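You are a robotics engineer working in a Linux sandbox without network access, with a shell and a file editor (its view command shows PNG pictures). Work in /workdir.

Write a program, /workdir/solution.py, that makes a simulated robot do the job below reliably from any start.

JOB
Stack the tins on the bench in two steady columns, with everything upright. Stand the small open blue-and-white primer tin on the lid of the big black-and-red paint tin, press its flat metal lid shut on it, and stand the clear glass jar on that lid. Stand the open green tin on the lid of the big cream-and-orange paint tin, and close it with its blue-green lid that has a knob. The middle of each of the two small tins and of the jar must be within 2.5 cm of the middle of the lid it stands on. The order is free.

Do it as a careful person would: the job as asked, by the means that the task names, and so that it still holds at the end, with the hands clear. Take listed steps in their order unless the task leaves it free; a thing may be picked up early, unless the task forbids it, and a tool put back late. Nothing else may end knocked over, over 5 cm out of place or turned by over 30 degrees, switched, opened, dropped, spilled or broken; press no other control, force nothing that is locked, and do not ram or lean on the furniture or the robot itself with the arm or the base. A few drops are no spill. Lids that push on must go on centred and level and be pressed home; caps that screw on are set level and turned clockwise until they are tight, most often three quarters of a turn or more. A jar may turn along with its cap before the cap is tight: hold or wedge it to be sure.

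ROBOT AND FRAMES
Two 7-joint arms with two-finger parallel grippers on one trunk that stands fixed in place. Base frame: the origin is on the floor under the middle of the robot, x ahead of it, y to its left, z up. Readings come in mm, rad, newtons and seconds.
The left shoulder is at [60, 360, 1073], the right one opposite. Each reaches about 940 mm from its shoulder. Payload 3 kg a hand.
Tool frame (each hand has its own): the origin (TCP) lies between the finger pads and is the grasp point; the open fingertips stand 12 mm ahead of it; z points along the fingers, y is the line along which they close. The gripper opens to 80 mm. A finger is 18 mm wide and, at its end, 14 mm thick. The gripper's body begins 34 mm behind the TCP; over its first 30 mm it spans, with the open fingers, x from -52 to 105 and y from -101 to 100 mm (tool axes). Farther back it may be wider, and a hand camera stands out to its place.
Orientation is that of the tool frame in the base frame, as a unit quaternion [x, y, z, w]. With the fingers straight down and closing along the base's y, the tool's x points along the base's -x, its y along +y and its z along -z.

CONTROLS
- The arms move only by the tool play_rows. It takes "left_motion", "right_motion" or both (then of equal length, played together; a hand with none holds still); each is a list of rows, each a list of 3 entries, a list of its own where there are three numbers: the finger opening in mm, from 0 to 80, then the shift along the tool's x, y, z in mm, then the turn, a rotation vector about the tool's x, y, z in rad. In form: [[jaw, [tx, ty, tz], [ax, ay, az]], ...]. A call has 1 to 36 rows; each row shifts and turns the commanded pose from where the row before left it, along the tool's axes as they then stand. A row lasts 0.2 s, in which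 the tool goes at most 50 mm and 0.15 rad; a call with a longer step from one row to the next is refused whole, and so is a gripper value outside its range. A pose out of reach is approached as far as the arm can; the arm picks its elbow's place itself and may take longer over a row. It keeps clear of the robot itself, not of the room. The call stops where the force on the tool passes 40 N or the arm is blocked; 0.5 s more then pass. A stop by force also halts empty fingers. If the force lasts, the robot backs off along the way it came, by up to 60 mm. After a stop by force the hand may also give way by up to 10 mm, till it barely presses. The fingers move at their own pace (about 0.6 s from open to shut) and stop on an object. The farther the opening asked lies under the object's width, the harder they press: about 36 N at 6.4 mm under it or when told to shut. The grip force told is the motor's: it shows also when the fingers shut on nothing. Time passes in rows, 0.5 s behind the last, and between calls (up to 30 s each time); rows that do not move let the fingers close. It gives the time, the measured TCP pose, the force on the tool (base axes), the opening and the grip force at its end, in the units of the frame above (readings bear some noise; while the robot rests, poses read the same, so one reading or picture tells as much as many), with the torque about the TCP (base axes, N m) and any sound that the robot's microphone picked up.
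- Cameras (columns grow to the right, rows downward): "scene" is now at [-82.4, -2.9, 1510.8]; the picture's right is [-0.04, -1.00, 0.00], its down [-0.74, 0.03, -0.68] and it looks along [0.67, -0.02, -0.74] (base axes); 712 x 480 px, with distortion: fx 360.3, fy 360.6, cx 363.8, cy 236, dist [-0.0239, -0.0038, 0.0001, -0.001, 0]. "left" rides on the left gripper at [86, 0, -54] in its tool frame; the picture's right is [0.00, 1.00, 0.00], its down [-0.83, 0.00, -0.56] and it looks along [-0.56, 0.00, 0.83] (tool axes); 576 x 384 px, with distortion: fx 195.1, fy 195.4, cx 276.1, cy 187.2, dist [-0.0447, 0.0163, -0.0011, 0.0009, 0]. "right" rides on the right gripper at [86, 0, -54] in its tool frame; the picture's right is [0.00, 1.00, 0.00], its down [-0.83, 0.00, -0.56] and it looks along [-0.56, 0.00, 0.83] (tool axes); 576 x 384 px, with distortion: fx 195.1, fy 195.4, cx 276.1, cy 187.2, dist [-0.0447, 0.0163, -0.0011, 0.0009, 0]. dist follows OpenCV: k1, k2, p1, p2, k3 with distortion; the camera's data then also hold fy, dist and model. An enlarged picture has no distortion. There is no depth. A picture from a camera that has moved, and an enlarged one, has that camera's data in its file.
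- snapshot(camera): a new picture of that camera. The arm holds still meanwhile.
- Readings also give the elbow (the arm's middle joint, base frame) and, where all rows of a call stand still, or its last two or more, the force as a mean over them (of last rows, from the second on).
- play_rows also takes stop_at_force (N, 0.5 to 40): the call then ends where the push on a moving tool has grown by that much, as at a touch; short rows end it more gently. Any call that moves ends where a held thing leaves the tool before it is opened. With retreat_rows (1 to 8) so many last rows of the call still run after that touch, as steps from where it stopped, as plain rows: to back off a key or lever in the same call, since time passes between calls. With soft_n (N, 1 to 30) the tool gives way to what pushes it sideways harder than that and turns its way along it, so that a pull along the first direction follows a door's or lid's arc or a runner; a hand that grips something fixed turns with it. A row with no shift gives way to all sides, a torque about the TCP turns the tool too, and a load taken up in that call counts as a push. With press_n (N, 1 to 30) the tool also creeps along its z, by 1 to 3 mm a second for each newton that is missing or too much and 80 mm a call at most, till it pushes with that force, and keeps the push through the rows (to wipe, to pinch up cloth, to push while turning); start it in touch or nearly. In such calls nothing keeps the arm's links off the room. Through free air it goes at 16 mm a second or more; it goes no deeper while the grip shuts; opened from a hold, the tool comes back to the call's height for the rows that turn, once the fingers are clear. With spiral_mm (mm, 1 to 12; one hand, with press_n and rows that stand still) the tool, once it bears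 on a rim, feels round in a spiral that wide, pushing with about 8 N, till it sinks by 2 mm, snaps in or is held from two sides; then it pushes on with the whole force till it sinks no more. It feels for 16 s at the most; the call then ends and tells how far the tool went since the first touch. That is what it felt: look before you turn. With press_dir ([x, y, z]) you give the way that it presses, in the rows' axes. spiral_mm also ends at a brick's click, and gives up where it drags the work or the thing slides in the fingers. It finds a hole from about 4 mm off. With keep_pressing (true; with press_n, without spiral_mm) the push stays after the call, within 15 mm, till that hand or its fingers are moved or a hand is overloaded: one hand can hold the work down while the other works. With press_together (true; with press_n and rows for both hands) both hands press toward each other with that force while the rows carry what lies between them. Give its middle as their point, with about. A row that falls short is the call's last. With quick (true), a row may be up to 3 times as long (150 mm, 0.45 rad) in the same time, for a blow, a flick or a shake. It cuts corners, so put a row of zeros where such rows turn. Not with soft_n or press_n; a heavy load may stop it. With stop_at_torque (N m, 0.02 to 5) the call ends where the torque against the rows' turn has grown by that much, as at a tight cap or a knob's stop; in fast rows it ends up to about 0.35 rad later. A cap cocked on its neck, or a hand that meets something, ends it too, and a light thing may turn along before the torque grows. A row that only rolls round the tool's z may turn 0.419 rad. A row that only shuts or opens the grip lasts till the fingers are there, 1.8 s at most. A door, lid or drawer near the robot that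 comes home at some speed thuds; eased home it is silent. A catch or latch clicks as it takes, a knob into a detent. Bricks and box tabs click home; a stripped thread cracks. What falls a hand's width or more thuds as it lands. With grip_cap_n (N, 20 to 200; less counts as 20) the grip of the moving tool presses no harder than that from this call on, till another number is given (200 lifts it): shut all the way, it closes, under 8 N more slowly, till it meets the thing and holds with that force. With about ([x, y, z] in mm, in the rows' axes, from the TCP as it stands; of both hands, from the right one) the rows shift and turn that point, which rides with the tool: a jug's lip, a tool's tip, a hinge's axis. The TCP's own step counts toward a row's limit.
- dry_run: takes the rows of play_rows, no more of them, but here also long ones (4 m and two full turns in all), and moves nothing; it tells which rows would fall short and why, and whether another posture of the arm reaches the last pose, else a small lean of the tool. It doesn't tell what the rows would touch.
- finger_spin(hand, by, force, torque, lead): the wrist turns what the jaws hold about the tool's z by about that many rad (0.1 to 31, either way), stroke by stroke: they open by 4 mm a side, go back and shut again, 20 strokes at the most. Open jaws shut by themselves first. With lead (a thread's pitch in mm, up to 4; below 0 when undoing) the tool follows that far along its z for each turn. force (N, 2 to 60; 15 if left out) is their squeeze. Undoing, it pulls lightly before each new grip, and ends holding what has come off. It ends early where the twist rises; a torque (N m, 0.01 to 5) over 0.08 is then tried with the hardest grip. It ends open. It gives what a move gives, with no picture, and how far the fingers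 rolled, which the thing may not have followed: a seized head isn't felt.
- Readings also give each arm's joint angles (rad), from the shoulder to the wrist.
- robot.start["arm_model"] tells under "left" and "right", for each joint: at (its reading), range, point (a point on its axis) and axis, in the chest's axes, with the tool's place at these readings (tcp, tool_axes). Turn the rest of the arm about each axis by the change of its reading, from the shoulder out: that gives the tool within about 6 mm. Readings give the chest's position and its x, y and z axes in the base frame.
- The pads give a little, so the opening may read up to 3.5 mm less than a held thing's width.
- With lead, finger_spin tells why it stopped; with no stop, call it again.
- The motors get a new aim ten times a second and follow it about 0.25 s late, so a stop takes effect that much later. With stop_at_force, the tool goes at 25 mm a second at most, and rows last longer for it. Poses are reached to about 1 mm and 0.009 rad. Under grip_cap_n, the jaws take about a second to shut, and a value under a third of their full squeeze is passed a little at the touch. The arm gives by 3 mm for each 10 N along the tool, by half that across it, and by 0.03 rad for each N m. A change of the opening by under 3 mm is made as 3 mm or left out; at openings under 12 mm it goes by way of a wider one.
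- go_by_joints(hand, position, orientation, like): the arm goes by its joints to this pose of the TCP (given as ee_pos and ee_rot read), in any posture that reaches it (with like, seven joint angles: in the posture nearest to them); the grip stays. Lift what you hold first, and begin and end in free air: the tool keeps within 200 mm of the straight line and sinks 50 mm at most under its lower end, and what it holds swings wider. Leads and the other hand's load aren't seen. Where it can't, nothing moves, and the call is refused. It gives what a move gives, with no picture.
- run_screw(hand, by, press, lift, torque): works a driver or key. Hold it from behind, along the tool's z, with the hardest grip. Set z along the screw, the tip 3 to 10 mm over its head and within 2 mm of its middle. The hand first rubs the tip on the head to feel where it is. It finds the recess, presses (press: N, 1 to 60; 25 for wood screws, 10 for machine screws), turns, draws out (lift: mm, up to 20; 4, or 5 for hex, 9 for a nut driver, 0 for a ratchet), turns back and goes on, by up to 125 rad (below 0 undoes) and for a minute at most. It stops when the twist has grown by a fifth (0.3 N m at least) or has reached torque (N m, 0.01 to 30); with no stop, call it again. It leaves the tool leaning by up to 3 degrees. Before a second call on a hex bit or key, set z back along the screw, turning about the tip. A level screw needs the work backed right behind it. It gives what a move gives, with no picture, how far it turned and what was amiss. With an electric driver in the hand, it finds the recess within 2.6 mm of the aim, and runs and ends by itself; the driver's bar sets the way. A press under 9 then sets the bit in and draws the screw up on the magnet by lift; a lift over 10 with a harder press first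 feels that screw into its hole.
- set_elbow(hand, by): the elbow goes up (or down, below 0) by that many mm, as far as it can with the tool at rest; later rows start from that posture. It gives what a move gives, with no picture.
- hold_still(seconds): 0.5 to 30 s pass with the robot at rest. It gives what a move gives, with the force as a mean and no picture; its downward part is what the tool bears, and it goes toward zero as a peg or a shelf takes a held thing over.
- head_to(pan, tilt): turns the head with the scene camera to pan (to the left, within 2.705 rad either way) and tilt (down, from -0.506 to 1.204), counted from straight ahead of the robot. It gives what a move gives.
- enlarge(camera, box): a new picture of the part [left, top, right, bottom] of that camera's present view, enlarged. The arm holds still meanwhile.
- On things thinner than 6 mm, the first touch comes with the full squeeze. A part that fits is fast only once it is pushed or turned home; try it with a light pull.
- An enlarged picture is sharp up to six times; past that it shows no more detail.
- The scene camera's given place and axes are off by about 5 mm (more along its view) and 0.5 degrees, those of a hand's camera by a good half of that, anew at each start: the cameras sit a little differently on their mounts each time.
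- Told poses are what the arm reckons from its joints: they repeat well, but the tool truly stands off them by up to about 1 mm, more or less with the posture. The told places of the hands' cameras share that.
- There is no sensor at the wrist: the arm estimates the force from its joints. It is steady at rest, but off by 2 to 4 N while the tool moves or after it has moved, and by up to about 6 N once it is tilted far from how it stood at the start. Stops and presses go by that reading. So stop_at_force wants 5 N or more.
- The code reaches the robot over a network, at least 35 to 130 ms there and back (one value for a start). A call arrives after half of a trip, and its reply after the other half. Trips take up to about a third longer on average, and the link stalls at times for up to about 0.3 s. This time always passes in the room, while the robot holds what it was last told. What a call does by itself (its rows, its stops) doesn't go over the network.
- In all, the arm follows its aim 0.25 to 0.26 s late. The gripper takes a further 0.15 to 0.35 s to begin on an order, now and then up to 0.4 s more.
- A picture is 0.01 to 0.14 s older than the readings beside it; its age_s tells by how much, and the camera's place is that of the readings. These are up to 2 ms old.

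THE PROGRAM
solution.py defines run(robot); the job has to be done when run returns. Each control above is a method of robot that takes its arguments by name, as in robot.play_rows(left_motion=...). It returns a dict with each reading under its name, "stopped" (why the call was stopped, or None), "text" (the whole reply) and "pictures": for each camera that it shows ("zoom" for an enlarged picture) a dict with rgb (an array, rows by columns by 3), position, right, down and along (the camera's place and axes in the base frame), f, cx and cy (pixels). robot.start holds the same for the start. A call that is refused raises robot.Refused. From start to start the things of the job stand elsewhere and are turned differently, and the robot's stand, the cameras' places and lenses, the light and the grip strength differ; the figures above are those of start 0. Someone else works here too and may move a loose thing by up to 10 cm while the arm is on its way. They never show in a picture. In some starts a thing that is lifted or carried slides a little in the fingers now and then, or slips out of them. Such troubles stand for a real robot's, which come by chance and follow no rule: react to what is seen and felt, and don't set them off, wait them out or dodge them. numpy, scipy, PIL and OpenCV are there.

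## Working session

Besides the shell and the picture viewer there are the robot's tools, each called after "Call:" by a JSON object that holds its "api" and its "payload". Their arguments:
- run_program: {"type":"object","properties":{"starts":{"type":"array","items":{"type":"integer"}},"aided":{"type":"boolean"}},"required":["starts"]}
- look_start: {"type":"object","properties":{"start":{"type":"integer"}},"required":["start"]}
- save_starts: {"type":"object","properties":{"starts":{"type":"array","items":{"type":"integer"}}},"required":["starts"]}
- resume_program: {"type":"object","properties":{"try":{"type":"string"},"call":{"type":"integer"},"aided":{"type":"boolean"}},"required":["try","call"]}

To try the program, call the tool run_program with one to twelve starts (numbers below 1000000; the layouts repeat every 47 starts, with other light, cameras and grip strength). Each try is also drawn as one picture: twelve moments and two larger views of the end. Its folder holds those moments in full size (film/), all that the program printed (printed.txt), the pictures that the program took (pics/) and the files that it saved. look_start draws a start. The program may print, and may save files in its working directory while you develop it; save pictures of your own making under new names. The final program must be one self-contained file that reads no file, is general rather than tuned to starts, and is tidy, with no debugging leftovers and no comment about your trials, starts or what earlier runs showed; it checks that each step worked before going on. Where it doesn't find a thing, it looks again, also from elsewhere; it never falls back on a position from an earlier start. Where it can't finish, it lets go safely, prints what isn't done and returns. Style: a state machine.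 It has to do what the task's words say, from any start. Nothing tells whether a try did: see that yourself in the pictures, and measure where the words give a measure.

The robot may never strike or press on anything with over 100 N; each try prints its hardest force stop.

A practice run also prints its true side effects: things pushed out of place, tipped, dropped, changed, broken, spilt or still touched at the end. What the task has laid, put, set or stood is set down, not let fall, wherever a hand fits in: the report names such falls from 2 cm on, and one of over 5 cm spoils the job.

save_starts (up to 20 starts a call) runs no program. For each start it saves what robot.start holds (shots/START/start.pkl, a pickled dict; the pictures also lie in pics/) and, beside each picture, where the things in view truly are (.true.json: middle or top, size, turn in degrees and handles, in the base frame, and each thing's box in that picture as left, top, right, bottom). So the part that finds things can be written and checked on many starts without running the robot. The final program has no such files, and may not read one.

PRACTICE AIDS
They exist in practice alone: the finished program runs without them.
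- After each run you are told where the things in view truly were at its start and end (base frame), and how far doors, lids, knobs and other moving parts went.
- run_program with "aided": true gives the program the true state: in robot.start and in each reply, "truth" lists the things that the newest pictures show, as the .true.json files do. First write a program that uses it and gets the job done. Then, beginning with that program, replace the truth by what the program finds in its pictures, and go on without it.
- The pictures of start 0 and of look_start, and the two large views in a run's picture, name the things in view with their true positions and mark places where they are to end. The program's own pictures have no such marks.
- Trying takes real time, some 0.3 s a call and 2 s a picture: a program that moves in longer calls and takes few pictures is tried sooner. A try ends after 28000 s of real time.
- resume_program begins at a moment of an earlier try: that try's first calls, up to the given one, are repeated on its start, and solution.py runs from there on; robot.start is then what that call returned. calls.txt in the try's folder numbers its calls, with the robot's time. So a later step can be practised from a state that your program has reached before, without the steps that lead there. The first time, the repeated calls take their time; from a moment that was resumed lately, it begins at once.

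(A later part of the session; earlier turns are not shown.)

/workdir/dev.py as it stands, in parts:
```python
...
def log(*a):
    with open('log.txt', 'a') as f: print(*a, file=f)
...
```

View /workdir/v/a.png

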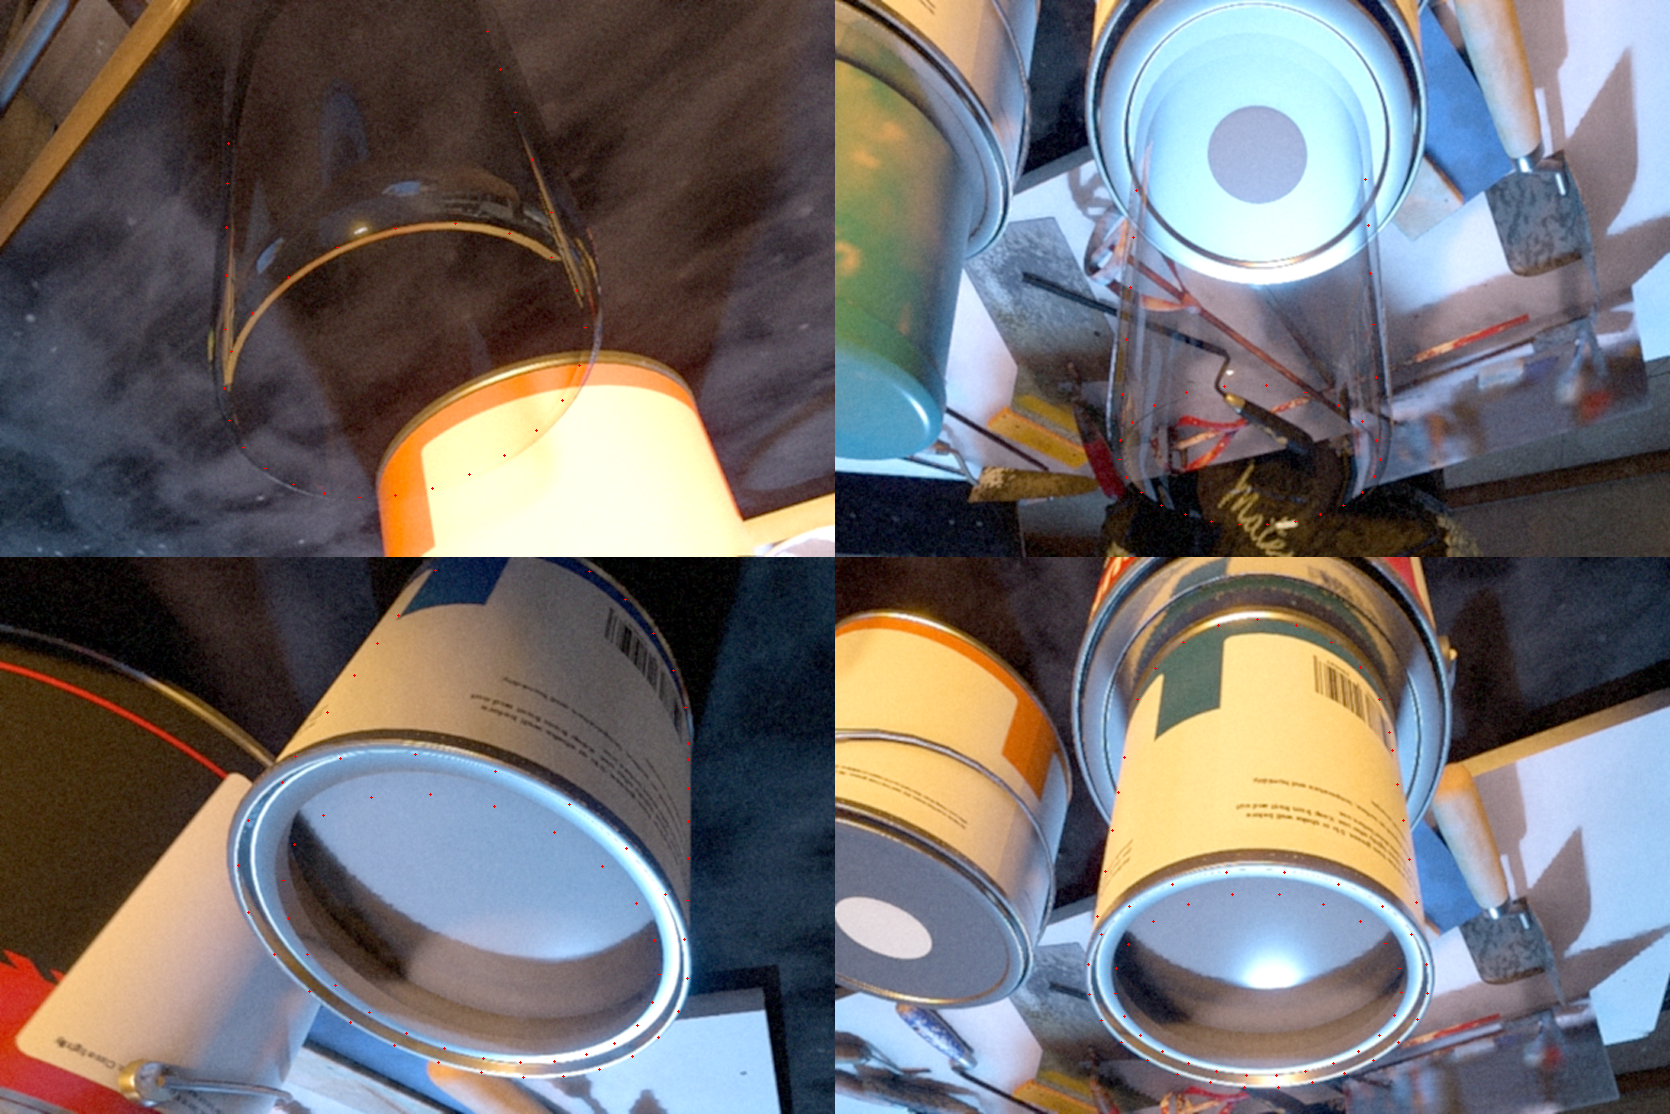

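Call:
{"api": "run_program", "payload": {"starts": [30,43,9,25,15,16,32,4], "aided": true}}

```text
start 30: the program ran to its end; ended at 426 s after 369 calls; force stops 0; side effects: spacer tin tipped; picture: runs/013_start30/film.png
truly, at the start (base frame, mm): primer tin middle [858.0, -88.0, 820.0], turned 163.0 degrees; lid middle [608.0, -467.0, 921.0], turned -135.0 degrees; lid middle [707.0, -141.0, 764.0], turned -135.0 degrees; brush jar middle [423.0, -420.0, 817.0], turned -4.0 degrees; spacer tin middle [272.0, -561.0, 829.0], turned 152.0 degrees; lid middle [481.0, -622.0, 921.0], turned -135.0 degrees; lid middle [156.0, -721.0, 784.0], turned -135.0 degrees; dial middle [523.0, -297.0, 810.0], turned to 0.0 degrees (shut 0.0, open 355.0)
truly, at the end (base frame, mm): primer tin middle [613.0, -473.0, 981.0], turned 156.0 degrees; lid middle [608.0, -467.0, 921.0], turned -135.0 degrees; lid middle [613.0, -473.0, 1042.0], turned -138.0 degrees; brush jar middle [423.0, -420.0, 817.0], turned -4.0 degrees; spacer tin middle [384.0, -776.0, 815.0], turned 146.0 degrees; lid middle [481.0, -622.0, 921.0], turned -135.0 degrees; lid middle [156.0, -721.0, 784.0], turned -135.0 degrees
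truly, parts that move: dial turns from 0 (shut) to 355 (open) degrees: 0 at the start, 0 to 0 on the way, 0 at the end; safety drawer slides from 0 (shut) to 330 (open) mm: 0 at the start, 0 to 0 on the way, 0 at the end; fixings drawer slides from 0 (shut) to 330 (open) mm: 0 at the start, 0 to 0 on the way, 0 at the end; tiling drawer slides from 0 (shut) to 330 (open) mm: 0 at the start, 0 to 0 on the way, 0 at the end
STAND_GREEN: the green tin isn't where it was
STAND_JAR: the glass jar isn't where it was
STAND_JAR: the flat metal lid isn't where it was
Not done: the flat metal lid isn't in place on the primer tin.
Not done: the glass jar isn't in place on the flat metal lid.
Not done: the green tin isn't in place on the cream-and-orange paint tin.
Not done: the lid with the knob isn't in place on the green tin.

start 43: the program ran to its end; ended at 354 s after 206 calls; force stops 0; side effects: none; picture: runs/013_start43/film.png
truly, at the start (base frame, mm): primer tin middle [527.0, 407.0, 820.0], turned 70.0 degrees; lid middle [560.0, 100.0, 921.0], turned -90.0 degrees; lid middle [400.0, 400.0, 764.0], turned -90.0 degrees; brush jar middle [418.0, 54.0, 817.0], turned -30.0 degrees; spacer tin middle [375.0, -248.0, 829.0], turned 132.0 degrees; lid middle [580.0, -100.0, 921.0], turned -90.0 degrees; lid middle [420.0, -400.0, 784.0], turned -90.0 degrees; masonry paint tin middle [560.0, 100.0, 840.0], turned -90.0 degrees; dial middle [380.0, 160.0, 810.0], turned to 0.0 degrees (shut 0.0, open 355.0); setting timer middle [380.0, 160.0, 779.0], turned -90.0 degrees; emulsion tin middle [580.0, -100.0, 840.0], turned -90.0 degrees
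truly, at the end (base frame, mm): primer tin middle [560.0, 93.0, 981.0], turned 33.0 degrees; lid middle [560.0, 100.0, 921.0], turned -90.0 degrees; lid middle [560.0, 93.0, 1042.0], turned -117.0 degrees; brush jar middle [559.0, 91.0, 1098.0], turned -21.0 degrees; spacer tin middle [580.0, -109.0, 990.0], turned 139.0 degrees; lid middle [580.0, -100.0, 921.0], turned -90.0 degrees; lid middle [580.0, -109.0, 1066.0], turned -57.0 degrees
truly, parts that move: dial turns from 0 (shut) to 355 (open) degrees: 0 at the start, 0 to 0 on the way, 0 at the end; fixings drawer slides from 0 (shut) to 330 (open) mm: 0 at the start, 0 to 0 on the way, 0 at the end; tiling drawer slides from 0 (shut) to 330 (open) mm: 0 at the start, 0 to 0 on the way, 0 at the end; safety drawer slides from 0 (shut) to 330 (open) mm: 0 at the start, 0 to 0 on the way, 0 at the end
CALIBRATE: the left arm can't get to [332. 401. 967.]
STAND_GREEN: the fingers shut to 0.0 mm, not on the green tin

start 9: the program ran to its end; ended at 339 s after 191 calls; force stops 0; side effects: none; picture: runs/013_start9/film.png
truly, at the start (base frame, mm): primer tin middle [621.0, 512.0, 820.0], turned 88.0 degrees; lid middle [736.0, 269.0, 921.0], turned 85.0 degrees; lid middle [600.0, 400.0, 764.0], turned -90.0 degrees; brush jar middle [567.0, 57.0, 817.0], turned -35.0 degrees; spacer tin middle [612.0, -235.0, 829.0], turned 104.0 degrees; lid middle [745.0, -65.0, 921.0], turned 0.0 degrees; lid middle [620.0, -400.0, 784.0], turned -90.0 degrees; masonry paint tin middle [736.0, 269.0, 840.0], turned 85.0 degrees; dial middle [580.0, 160.0, 810.0], turned to 0.0 degrees (shut 0.0, open 355.0); emulsion tin middle [745.0, -65.0, 840.0], turned 0.0 degrees; setting timer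 middle [580.0, 160.0, 779.0], turned -90.0 degrees
truly, at the end (base frame, mm): primer tin middle [737.0, 268.0, 981.0], turned 65.0 degrees; lid middle [736.0, 269.0, 921.0], turned 85.0 degrees; lid middle [737.0, 268.0, 1042.0], turned -94.0 degrees; brush jar middle [738.0, 268.0, 1098.0], turned -8.0 degrees; spacer tin middle [739.0, -57.0, 990.0], turned 132.0 degrees; lid middle [745.0, -65.0, 921.0], turned 0.0 degrees; lid middle [739.0, -57.0, 1066.0], turned -62.0 degrees
truly, parts that move: dial turns from 0 (shut) to 355 (open) degrees: 0 at the start, 0 to 0 on the way, 0 at the end; fixings drawer slides from 0 (shut) to 330 (open) mm: 0 at the start, 0 to 0 on the way, 0 at the end; safety drawer slides from 0 (shut) to 330 (open) mm: 0 at the start, 0 to 0 on the way, 0 at the end; tiling drawer slides from 0 (shut) to 330 (open) mm: 0 at the start, 0 to 0 on the way, 0 at the end

start 25: the program ran to its end; ended at 427 s after 271 calls; force stops 0; side effects: none; picture: runs/013_start25/film.png
truly, at the start (base frame, mm): primer tin middle [793.0, 358.0, 820.0], turned -5.0 degrees; lid middle [732.0, 94.0, 921.0], turned -173.0 degrees; lid middle [600.0, 400.0, 764.0], turned -90.0 degrees; brush jar middle [642.0, -135.0, 817.0], turned -160.0 degrees; spacer tin middle [680.0, -250.0, 829.0], turned -90.0 degrees; lid middle [780.0, -100.0, 921.0], turned -90.0 degrees; lid middle [620.0, -400.0, 784.0], turned -90.0 degrees; dial middle [580.0, 160.0, 810.0], turned to 0.0 degrees (shut 0.0, open 355.0)
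truly, at the end (base frame, mm): primer tin middle [732.0, 95.0, 981.0], turned -28.0 degrees; lid middle [732.0, 94.0, 921.0], turned -173.0 degrees; lid middle [732.0, 95.0, 1042.0], turned -115.0 degrees; brush jar middle [745.0, 95.0, 1098.0], turned -156.0 degrees; spacer tin middle [781.0, -102.0, 990.0], turned -103.0 degrees; lid middle [780.0, -100.0, 921.0], turned -90.0 degrees; lid middle [781.0, -102.0, 1066.0], turned -66.0 degrees
truly, parts that move: dial turns from 0 (shut) to 355 (open) degrees: 0 at the start, 0 to 0 on the way, 0 at the end; fixings drawer slides from 0 (shut) to 330 (open) mm: 0 at the start, 0 to 0 on the way, 0 at the end; safety drawer slides from 0 (shut) to 330 (open) mm: 0 at the start, 0 to 0 on the way, 0 at the end
STAND_GREEN: the fingers shut to 0.0 mm, not on the green tin
STAND_JAR: the glass jar isn't where it was
Not done: the glass jar isn't in place on the flat metal lid.

start 15: the program ran to its end; ended at 443 s after 275 calls; force stops 0; side effects: none; picture: runs/013_start15/film.png
truly, at the start (base frame, mm): primer tin middle [793.0, 299.0, 820.0], turned 143.0 degrees; lid middle [769.0, 125.0, 921.0], turned 168.0 degrees; lid middle [650.0, 450.0, 764.0], turned -90.0 degrees; brush jar middle [601.0, -214.0, 817.0], turned -6.0 degrees; spacer tin middle [628.0, -67.0, 829.0], turned 60.0 degrees; lid middle [830.0, -50.0, 921.0], turned -90.0 degrees; lid middle [670.0, -350.0, 784.0], turned -90.0 degrees; dial middle [630.0, 210.0, 810.0], turned to 0.0 degrees (shut 0.0, open 355.0); setting timer middle [630.0, 210.0, 779.0], turned -90.0 degrees
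truly, at the end (base frame, mm): primer tin middle [770.0, 125.0, 981.0], turned 148.0 degrees; lid middle [769.0, 125.0, 921.0], turned 168.0 degrees; lid middle [770.0, 125.0, 1042.0], turned -121.0 degrees; brush jar middle [771.0, 125.0, 1098.0], turned 47.0 degrees; spacer tin middle [831.0, -49.0, 990.0], turned 80.0 degrees; lid middle [830.0, -50.0, 921.0], turned -90.0 degrees; lid middle [831.0, -49.0, 1065.0], turned -127.0 degrees
truly, parts that move: dial turns from 0 (shut) to 355 (open) degrees: 0 at the start, 0 to 0 on the way, 0 at the end; fixings drawer slides from 0 (shut) to 330 (open) mm: 0 at the start, 0 to 0 on the way, 0 at the end; safety drawer slides from 0 (shut) to 330 (open) mm: 0 at the start, 0 to 0 on the way, 0 at the end
STAND_PRIMER: the primer tin left the fingers
STAND_JAR: the glass jar isn't where it was
Not done: the glass jar isn't in place on the flat metal lid.

start 16: the program ran to its end; ended at 432 s after 280 calls; force stops 0; side effects: none; picture: runs/013_start16/film.png
truly, at the start (base frame, mm): primer tin middle [771.0, 324.0, 820.0], turned 29.0 degrees; lid middle [723.0, 140.0, 921.0], turned 82.0 degrees; lid middle [600.0, 350.0, 764.0], turned -90.0 degrees; brush jar middle [561.0, -312.0, 817.0], turned 125.0 degrees; spacer tin middle [606.0, -161.0, 829.0], turned 45.0 degrees; lid middle [780.0, -150.0, 921.0], turned -90.0 degrees; lid middle [620.0, -450.0, 784.0], turned -90.0 degrees
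truly, at the end (base frame, mm): primer tin middle [726.0, 140.0, 981.0], turned 13.0 degrees; lid middle [723.0, 140.0, 921.0], turned 82.0 degrees; lid middle [726.0, 140.0, 1042.0], turned -110.0 degrees; brush jar middle [561.0, -312.0, 817.0], turned 125.0 degrees; spacer tin middle [780.0, -148.0, 990.0], turned 62.0 degrees; lid middle [780.0, -150.0, 921.0], turned -90.0 degrees; lid middle [780.0, -148.0, 1066.0], turned -65.0 degrees
truly, parts that move: dial turns from 0 (shut) to 355 (open) degrees: 0 at the start, 0 to 0 on the way, 0 at the end; fixings drawer slides from 0 (shut) to 330 (open) mm: 0 at the start, 0 to 0 on the way, 0 at the end; safety drawer slides from 0 (shut) to 330 (open) mm: 0 at the start, 0 to 0 on the way, 0 at the end; tiling drawer slides from 0 (shut) to 330 (open) mm: 0 at the start, 0 to 0 on the way, 0 at the end
CAP_GREEN: the right hand met something
STAND_JAR: the glass jar isn't where it was
STAND_JAR: the glass jar isn't where it was
STAND_JAR: the glass jar isn't where it was
STAND_JAR: the glass jar isn't where it was
Not done: the glass jar isn't in place on the flat metal lid.

start 32: the program ran to its end; ended at 327 s after 189 calls; force stops 0; side effects: none; picture: runs/013_start32/film.png
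truly, at the start (base frame, mm): primer tin middle [759.0, 592.0, 820.0], turned 116.0 degrees; lid middle [784.0, 219.0, 921.0], turned 102.0 degrees; lid middle [650.0, 450.0, 764.0], turned -90.0 degrees; brush jar middle [613.0, -44.0, 817.0], turned -147.0 degrees; spacer tin middle [801.0, -378.0, 829.0], turned -88.0 degrees; lid middle [816.0, -38.0, 921.0], turned 8.0 degrees; lid middle [670.0, -350.0, 784.0], turned -90.0 degrees; dial middle [630.0, 210.0, 810.0], turned to 0.0 degrees (shut 0.0, open 355.0); setting timer middle [630.0, 210.0, 779.0], turned -90.0 degrees
truly, at the end (base frame, mm): primer tin middle [784.0, 218.0, 981.0], turned 106.0 degrees; lid middle [784.0, 219.0, 921.0], turned 102.0 degrees; lid middle [784.0, 218.0, 1042.0], turned -114.0 degrees; brush jar middle [784.0, 218.0, 1098.0], turned -146.0 degrees; spacer tin middle [818.0, -37.0, 990.0], turned -37.0 degrees; lid middle [816.0, -38.0, 921.0], turned 8.0 degrees; lid middle [818.0, -37.0, 1066.0], turned -67.0 degrees
truly, parts that move: dial turns from 0 (shut) to 355 (open) degrees: 0 at the start, 0 to 0 on the way, 0 at the end; fixings drawer slides from 0 (shut) to 330 (open) mm: 0 at the start, 0 to 0 on the way, 0 at the end; safety drawer slides from 0 (shut) to 330 (open) mm: 0 at the start, 0 to 0 on the way, 0 at the end; tiling drawer slides from 0 (shut) to 330 (open) mm: 0 at the start, 0 to 0 on the way, 0 at the end

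start 4: the program ran to its end; ended at 406 s after 229 calls; force stops 0; side effects: none; picture: runs/013_start4/film.png
truly, at the start (base frame, mm): primer tin middle [604.0, 206.0, 820.0], turned 21.0 degrees; lid middle [593.0, 42.0, 921.0], turned -84.0 degrees; lid middle [450.0, 350.0, 764.0], turned -90.0 degrees; brush jar middle [457.0, -227.0, 817.0], turned 109.0 degrees; spacer tin middle [600.0, -309.0, 829.0], turned -95.0 degrees; lid middle [630.0, -150.0, 921.0], turned -90.0 degrees; lid middle [470.0, -450.0, 784.0], turned -90.0 degrees; dial middle [430.0, 110.0, 810.0], turned to 0.0 degrees (shut 0.0, open 355.0); masonry paint tin middle [593.0, 42.0, 840.0], turned -84.0 degrees; setting timer middle [430.0, 110.0, 779.0], turned -90.0 degrees; emulsion tin middle [630.0, -150.0, 840.0], turned -90.0 degrees
truly, at the end (base frame, mm): primer tin middle [595.0, 44.0, 981.0], turned 4.0 degrees; lid middle [593.0, 42.0, 921.0], turned -84.0 degrees; lid middle [595.0, 44.0, 1042.0], turned -115.0 degrees; brush jar middle [598.0, 42.0, 1098.0], turned 128.0 degrees; spacer tin middle [627.0, -141.0, 990.0], turned -83.0 degrees; lid middle [630.0, -150.0, 921.0], turned -90.0 degrees; lid middle [627.0, -141.0, 1067.0], turned -57.0 degrees
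truly, parts that move: dial turns from 0 (shut) to 355 (open) degrees: 0 at the start, 0 to 0 on the way, 0 at the end; fixings drawer slides from 0 (shut) to 330 (open) mm: 0 at the start, 0 to 0 on the way, 0 at the end; safety drawer slides from 0 (shut) to 330 (open) mm: 0 at the start, 0 to 0 on the way, 0 at the end; tiling drawer slides from 0 (shut) to 330 (open) mm: 0 at the start, 0 to 0 on the way, 0 at the end
CAP_GREEN: the lid with the knob left the fingers
```

```bash
cd /workdir; cat > sl.sh <<'EOF'
#!/bin/bash
# sl.sh run pattern before after : compact log excerpt
grep -v 'find glance' runs/$1/log.txt | grep -m${5:-1} -B$3 -A$4 -E "$2" | sed "s/stop_at_force/saf/; s/stopped in row \([0-9]*\) ([a-z]* hand): the force on the tool changed.*/TOUCH row \1/; s/ q \[[^]]*\]//; s/^ *//; s/\.0\([],]\)/\1/g" | cut -c1-190
EOF
chmod +x sl.sh; echo == 30; ./sl.sh 013_start30 'TROUBLE stand_green' 32 0; echo == 43; ./sl.sh 013_start43 'TROUBLE stand_green' 10 0; echo == 25; ./sl.sh 013_start25 'TROUBLE stand_green' 8 0;  echo == 15; ./sl.sh 013_start15 'TROUBLE stand_primer' 9 3; echo == 16; ./sl.sh 013_start16 'TROUBLE cap' 8 3;  echo == 4; ./sl.sh 013_start4 'TROUBLE cap' 9 3
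```

```text
== 30
world black[1.4 2.5] cream[-2.4 -1.2] green[-3.   1.7] timer[-0.9  1. ] jar[170.5 289. ] knob lid[0.2 0.6] primer[-0.3  2.8] flat lid[1.6 2.8]
STATE stand_green #127 t=209 cpu 13
GRIP green right (-15, -51, 122.0)
#130 210.3 r play 2  [619.9, -471.5, 1093] F [-0.9, 0.3, 1.3] T [0.12, -0.06, -0.09] w 0.0 19.2 
#131 212.7 r play 9  [465.8, -615.4, 1093.4] F [1.9, 0.6, 1.3] T [-0.03, 0.25, -0.02] w 0.0 18.7 
#132 214.2 r play 4  [465.9, -615.7, 1033.6] F [-0.6, -0.3, 1.4] T [0.07, -0.07, 0.08] w 0.0 19.8 
#133 find sight right cream 28 pitch 0.87 0.86 [ 482.2 -620.3  762. ] err [1.2 1.7]
#135 217.0 r play 9  [265.5, -609.2, 983.9] F [0.8, -0.1, 1.7] T [0.11, 0.01, -0.13] w 37.8 0.1 
#137 find sight right green 28 pitch 0.70 0.90 0.24 0.16 [ 274.4 -558.8  762. ] err [2.4 2.2]
#138 220.9 r play 13 {'saf': 9.0} [271.3, -609.9, 924.8] F [0.2, -1.3, 1.6] T [0.14, -0.03, -0.01] w 37.8 0.1 
TRUE green [272, -561, 829] -> [289, -652, 829] tilt 0 [762, 897]
#139 223.3 r play 9 {'saf': 9.0} [271.8, -609.7, 883.2] F [0.3, -0.1, 0.7] T [0, -0.05, 0.07] w 37.8 0.0 
#140 225.4 r play 3  [271.7, -609.6, 883.1] F [0.8, -0.5, 1.4] T [0.17, -0.04, -0.06] w 3.5 27.7 
TRUE green [289, -652, 829] -> [268, -660, 830] tilt 0 [762, 897]
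#141 226.6 r play 3  [271.9, -610.4, 908.5] F [-0.4, -1.4, -1.2] T [0.32, -0.1, -0.04] w 3.5 28.4 
TRUE green [268, -660, 830] -> [268, -660, 855] tilt 0 [787, 923]
#143 230.2 r play 14  [271.8, -609.4, 1068.3] F [-0.3, 0.7, -2.7] T [0.13, -0.05, -0.11] w 3.5 27.8 
TRUE green [268, -660, 855] -> [268, -660, 1014] tilt 0 [946, 1082]
#144 234.0 r play 16  [456, -663.7, 1079.9] F [-1.1, -0.1, -1.1] T [0.16, -0.24, -0.11] w 3.5 27.7 
TRUE green [268, -660, 1014] -> [429, -706, 1026] tilt 0 [958, 1094]
#145 fit cream 0.55 [-1.6 -0.3  0. ] err [-0.4  1.4]
#146 239.0 r play 22 {'saf': 8.0} [456.2, -662.6, 1044.6] F [-0.1, -1.3, 2.4] T [0.13, -0.1, 0.09] w 3.5 27.7 TOUCH row 21
TRUE green [429, -706, 1026] -> [429, -705, 991] tilt 0 [923, 1059]
#147 240.4 r play 3  [456.2, -662.7, 1044.6] F [-0.5, -1.9, 2.6] T [0.1, 0.03, 0.07] w 31.6 0.3 
TRUE green [429, -705, 991] -> [424, -710, 987] tilt 6 [912, 1062]
#148 243.0 r play 10 {'saf': 9.0} [455.4, -663.3, 1088.8] F [-0.6, -2.5, 0.1] T [0.39, -0.06, -0.2] w 31.6 0.1 
TRUE green [424, -710, 987] -> [383, -775, 815] tilt 90 [740, 890]
#150 244.2 r play 2  [455.4, -662.9, 1109.4] F [0.8, -0.7, -1.2] T [0.2, 0.11, -0.1] w 31.6 0.1 
TRUE green [382, -774, 815] -> [384, -776, 815] tilt 90 [740, 890]
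#151 246.1 r play 6  [468.8, -610.8, 1167.8] F [-0.4, -1.6, 0.3] T [0.2, -0.08, 0.03] w 31.6 0.0 
#152 find sight right green 28 pitch 0.68 0.34 0.24 0.09 0.09 [ 456.1 -603.6  923. ] err [ 72.1 172.4]
#153 find sight right green 130 pitch 1.44 0.45 0.17 0.12 0.09 [ 453.  -604.2  923. ] err [ 69.  171.8]
TROUBLE stand_green the green tin isn't where it was
== 43
#106 188.4 l play 4  [565.8, -79.8, 1033.3] F [0.6, 1.3, -1.7] T [-0.07, 0.06, -0.09] w 0.0 19.7 
#107 find sight left cream 28 pitch 0.87 0.89 0.05 0.05 [ 578.7 -103.3  762. ] err [-1.3 -3.3]
#109 189.9 l play 2  [565.6, -79.7, 1054] F [0.8, 0.3, -3] T [0.13, 0.12, -0.21] w 38.0 0.0 
#110 192.9 l play 12  [328.6, -259.4, 1054] F [2.4, 1.6, -1.7] T [-0.07, 0.4, -0.19] w 38.0 0.0 
#111 194.3 l play 4  [329, -260.6, 984.2] F [0.2, 0.1, -0.2] T [0.08, 0.11, -0.07] w 38.0 0.1 
#113 find sight left green 28 pitch 0.69 0.89 0.17 0.16 0.10 [ 374.  -251.3  762. ] err [-1.  -3.3]
#114 197.9 l play 13 {'saf': 9.0} [329.3, -275.8, 923.9] F [0.2, 0, -2.1] T [-0.05, 0.07, -0.05] w 38.0 0.0 
TRUE green [375, -248, 829] -> [451, -241, 829] tilt 0 [762, 897]
#115 200.1 l play 8 {'saf': 9.0} [329, -274.7, 884] F [-0.5, 1.8, -2.8] T [-0.04, 0.11, 0.07] w 38.0 0.0 
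#116 202.1 l play 3  [328.9, -274.7, 884] F [-0.5, 1.7, -2.8] T [-0.05, 0.12, 0.07] w 0.0 20.2 
TROUBLE stand_green the fingers shut to 0.0 mm, not on the green tin
== 25
#116 209.9 r play 23  [750.7, -112, 1032.3] F [-1.7, -3.3, 1.1] T [0.42, -0.14, 0.17] w 79.9 0.0 
#117 find sight right cream 28 pitch 0.80 0.94 [ 778.4 -101.8  762. ] err [-1.6 -1.8]
#119 212.7 r play 9  [688.9, -303.2, 984.8] F [0.3, -0.3, -1.7] T [0.13, 0.33, 0.02] w 37.9 0.0 
#121 find sight right green 28 pitch 0.66 0.96 0.16 0.09 0.06 [ 678.5 -251.4  762. ] err [-1.5 -1.4]
#122 216.3 r play 13 {'saf': 9.0} [686.5, -301.4, 924.1] F [0.2, -0.9, 0.4] T [0.16, 0.15, 0.01] w 37.9 0.1 
TRUE green [680, -250, 829] -> [611, -251, 829] tilt 0 [762, 897]
#123 218.8 r play 9 {'saf': 9.0} [686.6, -301.8, 883.7] F [-1.3, -1.2, -0.3] T [0.2, -0.14, 0.02] w 37.9 0.1 
#124 220.4 r play 3  [686.6, -301.8, 883.7] F [-1.2, -1.3, -0.3] T [0.2, -0.15, 0.03] w 0.0 21.9 
TROUBLE stand_green the fingers shut to 0.0 mm, not on the green tin
== 15
#48 64.2 l play 23  [753.3, 125.8, 1034.2] F [-0.3, 0.2, 0.3] T [0.08, 0.18, -0.03] w 79.9 0.1 
#49 find sight left black 28 pitch 0.87 0.82 [769.2 125.4 762. ] err [0.2 0.4]
#51 67.2 l play 10  [795, 348, 966.6] F [0.7, -0.4, 1.8] T [0.1, 0.31, 0.17] w 38.6 0.0 
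#53 find sight left primer 28 pitch 0.66 0.88 [792.1 300.2 762. ] err [-0.9  1.2]
#54 70.8 l play 13 {'saf': 9.0} [796.9, 349.7, 905.9] F [0.8, -1.9, 3] T [0.31, 0.15, 0.24] w 38.6 0.1 
#55 73.0 l play 8 {'saf': 9.0} [796.5, 350, 866.6] F [-1.3, 0.2, 1.4] T [0.07, -0.03, 0.24] w 38.6 0.1 
#56 74.6 l play 3  [796.3, 349.8, 866.7] F [-0.6, -2, 2] T [0.13, -0.04, 0.18] w 3.3 23.6 
#57 76.1 l play 3  [797, 349.8, 892.8] F [-1.9, -1.3, 1.8] T [0.23, -0.04, 0.22] w 0.0 16.8 stopped in row 3 (left hand): the held thing left the tool; the commanded pose is now the 
TRUE primer [793, 299, 820] -> [794, 304, 820] tilt 0 [762, 879]
TROUBLE stand_primer the primer tin left the fingers
STATE recover #57 t=76 cpu 10
#58 77.5 l play 3  [797, 349.8, 892.9] F [0.3, -0.2, 2] T [0.07, 0.2, 0.15] w 25.1 0.1 
TRUE primer [794, 304, 820] -> [794, 306, 820] tilt 0 [762, 879]
== 16
STATE cap_green #143 t=248 cpu 12
GRIP knob lid right (17, 0, 40.0)
#146 249.7 r play 2  [750.5, -157, 1167.3] F [-0.7, 1.1, -0.6] T [-0.22, -0.19, -0.24] w 32.0 0.0 
#147 find sight right green 28 pitch 0.70 0.87 0.21 0.21 [ 779.  -149.2  923. ] err [-1.  -0.2]
#149 253.4 r play 15  [616.6, -448.6, 965.6] F [1.4, 1.5, 0.9] T [-0.13, 0.27, -0.15] w 50.0 0.1 
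#151 find sight right knob lid 28 pitch 0.51 0.84 0.38 0.25 0.06 [ 619.2 -450.   762. ] err [-0.8 -0. ]
#152 259.3 r play 25 {'saf': 9.0} [620.5, -448.8, 842.3] F [-0.6, -0.6, -0.6] T [-0.05, -0.17, -0.03] w 50.0 0.0 
#153 262.1 r play 9 {'saf': 9.0} [618.7, -449.8, 802.6] F [-1.9, 1, 0.9] T [-0.14, -0.17, 0.03] w 50.0 0.0 TOUCH row 9
TROUBLE cap_green the right hand met something
STATE recover #153 t=262 cpu 12
#154 263.7 l play 3  [363.6, 534.6, 1255.4] F [-1.5, 2, -0.5] T [-0.3, -0.29, 0.2] w 25.0 0.0 
#156 264.9 r play 3  [619.5, -450.4, 852.3] F [1.4, 0.9, -1.1] T [-0.15, 0.11, -0.07] w 50.0 0.1 
== 4
#155 263.2 r play 15  [470, -450.1, 965.8] F [1.5, 0.5, 1.1] T [-0.09, 0.2, 0.1] w 50.1 0.0 
#157 find sight right knob lid 28 pitch 0.53 0.92 0.40 0.22 0.11 [ 469.3 -449.1  762. ] err [-0.7  0.9]
#158 269.1 r play 25 {'saf': 9.0} [469.9, -449.8, 841.9] F [0.7, 0.7, 0.7] T [-0.22, 0.07, 0.14] w 50.1 0.1 
#159 271.3 r play 8 {'saf': 9.0} [469, -448.9, 801.8] F [1, -0.8, 1.5] T [-0.03, 0.04, 0.16] w 50.1 0.0 
#160 272.9 r play 3  [468.9, -449, 802] F [0.5, 0, 4.7] T [-0.21, 0.24, 0.06] w 19.4 44.6 
#161 274.1 r play 3  [468.1, -449, 826.1] F [0.5, -1.5, -0.5] T [0.03, 0.01, 0.12] w 19.4 45.0 
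TRUE knob lid [471, -449, 784] -> [470, -449, 808] tilt 0 [786, 830]
#163 275.9 r play 24  [468.4, -449.4, 862.7] F [1.4, 0.5, 0.2] T [-0.03, 0.12, 0.13] w 0.0 35.4 stopped in row 6 (right hand): the held thing left the tool; the commanded pose is now the
TRUE knob lid [470, -449, 808] -> [465, -450, 784] tilt 0 [762, 806]
TROUBLE cap_green the lid with the knob left the fingers
STATE recover #163 t=276 cpu 12
#164 277.5 l play 3  [362.2, 533.9, 1253.4] F [0, 0.3, 0.6] T [-0.05, -0.08, -0.02] w 25.0 0.0 
#165 279.0 r play 3  [468.3, -449.3, 862.9] F [2, 0.3, 0.7] T [-0.02, 0.19, 0.13] w 25.0 0.0 
```

```bash
cd /workdir && for s in 9 4 43; do echo == $s; grep -E 'TRUE green|GRIP green' runs/013_start$s/log.txt | sed 's/.*->//; s/\.0//g' | tr '\n' ';'; echo; done; for s in 43 30; do echo == $s; grep -E 'TRUE primer|GRIP primer' runs/013_start$s/log.txt | sed 's/.*->//; s/\.0//g' | tr '\n' ';'; echo; done; for s in 25 4; do echo == $s; grep -E 'TRUE jar|GRIP jar' runs/013_start$s/log.txt | sed 's/.*->//; s/\.0//g' | tr '\n' ';'; echo; done; for s in 30 43 9 25 15 16 32 4; do echo == $s flat;  grep -E 'TRUE flat' runs/013_start$s/log.txt | sed 's/.*->//; s/\.0//g; s/\[[0-9]*, [0-9]*\]$//' | tr '\n' ';'; echo; done; for s in 30 43 9 25 15 16 32 4; do echo == $s knob;  grep -E 'TRUE knob|spiral' runs/013_start$s/log.txt | sed 's/.*spiral.*/SPIRAL/; s/.*->//; s/\.0//g' | tr '\n' ';'; echo; done
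```

```text
== 9
  GRIP green right (10, 51, 122); [611, -232, 830] tilt 0 [762, 897]; [611, -232, 854] tilt 0 [786, 922]; [610, -232, 1024] tilt 0 [956, 1092]; [744, -63, 1024] tilt 0 [956, 1092]; [744, -64, 991] tilt 0 [923, 1058]; [739, -56, 990] tilt 0 [923, 1058];
== 4
  GRIP green right (10, -51, 122); [602, -307, 830] tilt 0 [762, 897]; [602, -308, 855] tilt 0 [787, 922]; [602, -308, 1025] tilt 0 [957, 1092]; [631, -149, 1025] tilt 0 [957, 1093]; [632, -149, 991] tilt 0 [923, 1058]; [627, -141, 990] tilt 0 [922, 1057];
== 43
  GRIP green left (10, -51, 122); [451, -241, 829] tilt 0 [762, 897];  GRIP green left (10, -51, 122); [451, -247, 830] tilt 0 [762, 897]; [451, -246, 855] tilt 0 [787, 922]; [450, -247, 1024] tilt 0 [956, 1092]; [580, -106, 1025] tilt 1 [957, 1094]; [580, -107, 991] tilt 1 [923, 1059]; [581, -109, 990] tilt 0 [923, 1058];
== 43
  GRIP primer left (10, 50, 104); [527, 404, 820] tilt 0 [762, 879]; [525, 407, 842] tilt 4 [779, 906]; [525, 407, 1003] tilt 4 [940, 1066]; [560, 99, 1012] tilt 4 [949, 1075]; [559, 96, 982] tilt 0 [923, 1041]; [560, 93, 982] tilt 0 [923, 1040];
== 30
  GRIP primer right (30, -50, 104); [859, -95, 837] tilt 9 [769, 906]; [862, -93, 992] tilt 6 [925, 1058]; [737, -281, 998] tilt 6 [932, 1064]; [613, -470, 1005] tilt 6 [939, 1071]; [612, -470, 986] tilt 5 [921, 1050]; [613, -472, 981] tilt 0 [923, 1040];
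== 25
  GRIP jar left (17, 35.5, 97); [646, -135, 817] tilt 0 [762, 872]; [646, -134, 841] tilt 0 [785, 896]; [647, -134, 1181] tilt 2 [1124, 1237]; [736, 95, 1181] tilt 2 [1124, 1237]; [736, 96, 1131] tilt 2 [1075, 1188]; [738, 95, 1101] tilt 5 [1042, 1160]; [745, 95, 1098] tilt 0 [1043, 1153];
== 4
  GRIP jar left (10, -35.5, 97); [460, -230, 817] tilt 1 [762, 873]; [460, -230, 842] tilt 1 [787, 898]; [461, -230, 1173] tilt 1 [1117, 1228]; [597, 43, 1174] tilt 1 [1118, 1229]; [597, 43, 1133] tilt 1 [1077, 1188]; [598, 42, 1099] tilt 1 [1043, 1155];
== 30 flat
 [685, -117, 764] tilt 0 ; [670, -103, 764] tilt 0 ; [669, -101, 764] tilt 0 ; [668, -101, 789] tilt 0 ; [668, -100, 1109] tilt 0 ; [602, -456, 1111] tilt 0 ; [600, -457, 1078] tilt 0 ; [600, -457, 1051] tilt 0 ; [601, -457, 1042] tilt 1 ; [613, -472, 1042] tilt 0 ; [613, -473, 1042] tilt 0 ;
== 43 flat
 [377, 452, 764] tilt 0 ; [354, 497, 764] tilt 0 ; [347, 516, 764] tilt 0 ; [346, 517, 788] tilt 0 ; [346, 517, 1109] tilt 0 ; [447, 313, 1108] tilt 0 ; [545, 109, 1109] tilt 0 ; [545, 109, 1078] tilt 0 ; [546, 109, 1050] tilt 0 ; [546, 109, 1042] tilt 0 ; [559, 92, 1042] tilt 0 ; [560, 93, 1042] tilt 0 ;
== 9 flat
 [550, 402, 764] tilt 0 ; [545, 401, 764] tilt 0 ; [545, 401, 789] tilt 1 ; [546, 399, 1108] tilt 1 ; [719, 278, 1106] tilt 0 ; [720, 278, 1076] tilt 0 ; [720, 278, 1048] tilt 0 ; [720, 278, 1042] tilt 1 ; [736, 268, 1042] tilt 0 ;
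== 25 flat
 [554, 401, 764] tilt 0 ; [544, 400, 764] tilt 0 ; [544, 400, 789] tilt 0 ; [545, 400, 1108] tilt 0 ; [718, 111, 1108] tilt 0 ; [717, 111, 1077] tilt 0 ; [718, 111, 1049] tilt 0 ; [718, 111, 1042] tilt 0 ; [732, 95, 1042] tilt 0 ;
== 15 flat
 [602, 449, 764] tilt 0 ; [594, 450, 764] tilt 0 ; [594, 450, 788] tilt 0 ; [594, 449, 1108] tilt 0 ; [757, 141, 1106] tilt 0 ; [756, 141, 1077] tilt 0 ; [756, 141, 1048] tilt 0 ; [756, 141, 1042] tilt 1 ; [768, 125, 1042] tilt 0 ;
== 16 flat
 [569, 390, 764] tilt 0 ; [549, 418, 764] tilt 0 ; [546, 426, 764] tilt 0 ; [546, 426, 790] tilt 0 ; [546, 425, 1109] tilt 0 ; [710, 157, 1108] tilt 0 ; [710, 156, 1077] tilt 0 ; [710, 156, 1048] tilt 0 ; [710, 156, 1042] tilt 0 ; [725, 142, 1042] tilt 0 ;
== 32 flat
 [601, 451, 764] tilt 0 ; [595, 451, 764] tilt 0 ; [595, 450, 790] tilt 1 ; [596, 451, 1109] tilt 1 ; [772, 234, 1108] tilt 0 ; [771, 232, 1077] tilt 0 ; [771, 232, 1049] tilt 0 ; [771, 232, 1042] tilt 0 ; [783, 218, 1042] tilt 0 ;
== 4 flat
 [426, 396, 764] tilt 0 ; [406, 433, 764] tilt 0 ; [398, 456, 764] tilt 0 ; [394, 468, 764] tilt 0 ; [394, 468, 789] tilt 0 ; [393, 467, 1108] tilt 0 ; [489, 263, 1109] tilt 0 ; [581, 60, 1109] tilt 0 ; [581, 60, 1077] tilt 0 ; [581, 59, 1048] tilt 0 ; [581, 59, 1042] tilt 1 ; [595, 44, 1042] tilt 0 ;
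== 30 knob

== 43 knob
 [419, -402, 809] tilt 0 [787, 831]; [419, -403, 1099] tilt 0 [1077, 1121]; [581, -108, 1114] tilt 0 [1092, 1136]; [581, -108, 1092] tilt 0 [1070, 1114]; [581, -108, 1083] tilt 0 [1061, 1105]; [581, -109, 1066] tilt 0 [1044, 1088];
== 9 knob
 [620, -398, 784] tilt 0 [762, 806]; [620, -398, 808] tilt 0 [786, 829]; [619, -398, 1098] tilt 0 [1077, 1120]; [745, -62, 1115] tilt 0 [1093, 1138]; [745, -62, 1092] tilt 0 [1070, 1115]; [745, -61, 1083] tilt 0 [1061, 1105]; [745, -62, 1079] tilt 0 [1057, 1102];SPIRAL; [739, -57, 1065] tilt 0 [1043, 1087];
== 25 knob
 [620, -400, 808] tilt 0 [786, 830]; [619, -399, 1098] tilt 0 [1076, 1120]; [782, -102, 1114] tilt 0 [1092, 1137]; [781, -102, 1091] tilt 0 [1069, 1113]; [781, -101, 1082] tilt 0 [1060, 1105]; [781, -102, 1066] tilt 0 [1044, 1088];
== 15 knob
 [670, -351, 807] tilt 0 [785, 829]; [671, -352, 1107] tilt 0 [1085, 1129]; [834, -49, 1114] tilt 0 [1092, 1136]; [837, -50, 1090] tilt 0 [1068, 1113]; [837, -50, 1081] tilt 1 [1058, 1103];SPIRAL; [831, -49, 1065] tilt 0 [1043, 1087];
== 16 knob
 [620, -451, 808] tilt 0 [786, 830]; [619, -452, 1099] tilt 0 [1077, 1120]; [781, -150, 1116] tilt 0 [1094, 1138]; [779, -150, 1091] tilt 0 [1069, 1113]; [780, -149, 1082] tilt 0 [1060, 1104]; [780, -148, 1066] tilt 0 [1044, 1088];
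== 32 knob
 [670, -351, 807] tilt 0 [785, 829]; [670, -350, 1108] tilt 0 [1086, 1131]; [817, -37, 1114] tilt 1 [1091, 1136]; [816, -37, 1092] tilt 1 [1069, 1114]; [817, -37, 1081] tilt 0 [1058, 1103]; [818, -38, 1066] tilt 0 [1044, 1088];
== 4 knob
 [470, -449, 808] tilt 0 [786, 830]; [465, -450, 784] tilt 0 [762, 806]; [465, -449, 809] tilt 0 [787, 830]; [465, -449, 1099] tilt 0 [1077, 1121]; [632, -147, 1116] tilt 0 [1094, 1139]; [633, -147, 1092] tilt 0 [1070, 1114]; [633, -147, 1084] tilt 0 [1061, 1106]; [632, -147, 1078] tilt 1 [1055, 1102];SPIRAL; [627, -141, 1066] tilt 0 [1044, 1088]; [628, -143, 1067] tilt 1 [1043, 1090]; [627, -141, 1067] tilt 0 [1045, 1088];
```

```bash
cd /workdir && for s in 30 43 9 25 15 16 32 4; do echo == $s; grep -E 'find sight [a-z]* jar' runs/013_start$s/log.txt | awk '{print $1,$4,$6,$9,$10}; ' | head -9 | tr '\n' ';'; echo;  grep -A0 -E 'EDGE' runs/013_start$s/log.txt | cut -c1-120; grep -B1 offsets runs/013_start$s/log.txt | head -1; grep ' fit ' runs/013_start$s/log.txt | sed 's/ *#[0-9]* fit//; s/ \[.*//' | tr '\n' ';'; echo; done
```

```text
== 30
#15 scene 35 0.44 0.02;#218 right 28 0.08 0.07;#219 right 130 0.11 0.10;#224 right 60 0.38 0.25;#307 scene 35 0.75 0.22;
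      EDGE Edge(point=array([653.1, -83.4, 762. ]), angle=np.float64(-45.5)) 79.0
  world black[-0.7 -0.2] cream[-2.4 -1.2] primer[-0.1 -0.7] green[-3.   1.7] flat lid[ 1.1 -0.6] timer[-0.9  1. ] jar[170.5 289. ] knob lid[0.2 0.6]
 black 0.59; primer 0.57; cream 0.55;
== 43
#11 scene 35 0.62 0.17;#189 right 28 0.64 0.12;#204 right 28 0.42 0.13;
      EDGE Edge(point=array([321.9, 396.7, 762. ]), angle=np.float64(0.0)) 79.0
 black 0.81; primer 0.69; cream 0.87; green 0.81; flat lid 0.83;
== 9
#9 scene 35 0.71 0.20;#174 left 28 0.70 0.14;#189 left 28 0.53 0.14;
      EDGE Edge(point=array([520.5, 400.1, 762. ]), angle=np.float64(0.0)) 80.0
  world black[-0.1  0.6] cream[-2.2  0.5] primer[-1.  -0.9] green[-0.5  0.7] flat lid[ 0.7 -0.1] knob lid[0.4 0.6] timer[ 0.3 -0. ] jar[ 1.8 -0. ]
 black 0.82; primer 0.66; cream 0.85; green 0.87; flat lid 0.89;
== 25
#9 scene 35 0.50 0.26;#196 left 28 0.58 0.10;#212 left 28 0.32 0.19;#213 left 130 0.20 0.18;#218 left 60 0.28 0.21;#223 scene 35 0.14 0.14;#224 scene 35 0.25 0.13;#225 scene 35 0.21 0.19;#227 scene 35 0.15 0.14;
      EDGE Edge(point=array([520.7, 400.1, 762. ]), angle=np.float64(0.0)) 81.0
  world black[-1.3 -1.3] cream[-0.6 -2.1] primer[0.4 0.2] green[-1.  -2.3] flat lid[0.1 0. ] knob lid[-0.2 -3. ] timer[-0.2 -0.9] jar[ 0.  -2.2]
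 black 0.83; primer 0.71; cream 0.86; green 0.90; flat lid 0.88;
== 15
#9 scene 35 0.19 0.16;#10 scene 35 0.14 0.13;#11 scene 35 0.00 0.00;#13 scene 35 0.49 0.33;#201 left 28 0.44 0.10;#216 left 28 0.28 0.15;#217 left 130 0.25 0.19;#222 left 60 0.26 0.24;#227 scene 35 0.15 0.12;
      EDGE Edge(point=array([569.1, 450.7, 762. ]), angle=np.float64(0.0)) 81.0
  world black[-0.1 -2.4] cream[-0.7 -1.8] primer[-1.5 -1.2] green[ 0.8 -2.2] flat lid[0.2 0.4] knob lid[ 1.  -1.9] timer[ 0.7 -1.6] jar[-0.1 -0.5]
 black 0.71; primer 0.71; cream 0.61; green 0.94; flat lid 0.84;
== 16
#9 scene 35 0.18 0.06;#10 scene 35 0.41 0.04;#199 left 28 0.04 0.02;#200 left 130 0.16 0.14;#205 left 60 0.22 0.12;#210 scene 35 0.00 0.00;#211 scene 35 0.12 0.12;#212 scene 35 0.00 0.00;#214 scene 35 0.53 0.14;
      EDGE Edge(point=array([521.3, 352.1, 762. ]), angle=np.float64(-0.5)) 81.00000000000006
  world black[ 0.2 -1.9] cream[-2.7 -1.4] primer[-0.1 -0.5] green[-1.2 -1.1] flat lid[1.8 0.3] knob lid[-1.7 -0. ] timer[ 0.2 -1. ] jar[-58.3 610.3]
 black 0.80; primer 0.70; cream 0.89; green 0.88;
== 32
#10 scene 35 0.68 0.34;#172 left 28 0.56 0.09;#187 left 28 0.39 0.23;
      EDGE Edge(point=array([570.4, 451.4, 762. ]), angle=np.float64(-0.5)) 80.0
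  world black[-1.4 -0.6] cream[-0.4 -1.3] primer[-3.1 -3.4] green[-1.5 -0.6] flat lid[-0.1 -0.1] knob lid[-0.8 -0.6] timer[-0.1 -0.4] jar[ 1.3 -0.9]
 black 0.75; primer 0.71; cream 0.69; green 0.91; flat lid 0.88;
== 4
#9 scene 35 0.78 0.16;#211 left 28 0.56 [;#227 left 28 0.43 0.17;
      EDGE Edge(point=array([370.6, 350. , 762. ]), angle=np.float64(0.0)) 81.0
  world black[-1.2 -0.8] cream[-2.1 -0.9] primer[-2.9 -0.9] green[-1.7  0.1] flat lid[ 0.6 -0.5] knob lid[-1.  -0.4] timer[-0.1 -0.4] jar[1.  1.4]
 black 0.78; primer 0.71; cream 0.87; green 0.89; flat lid 0.90;
```

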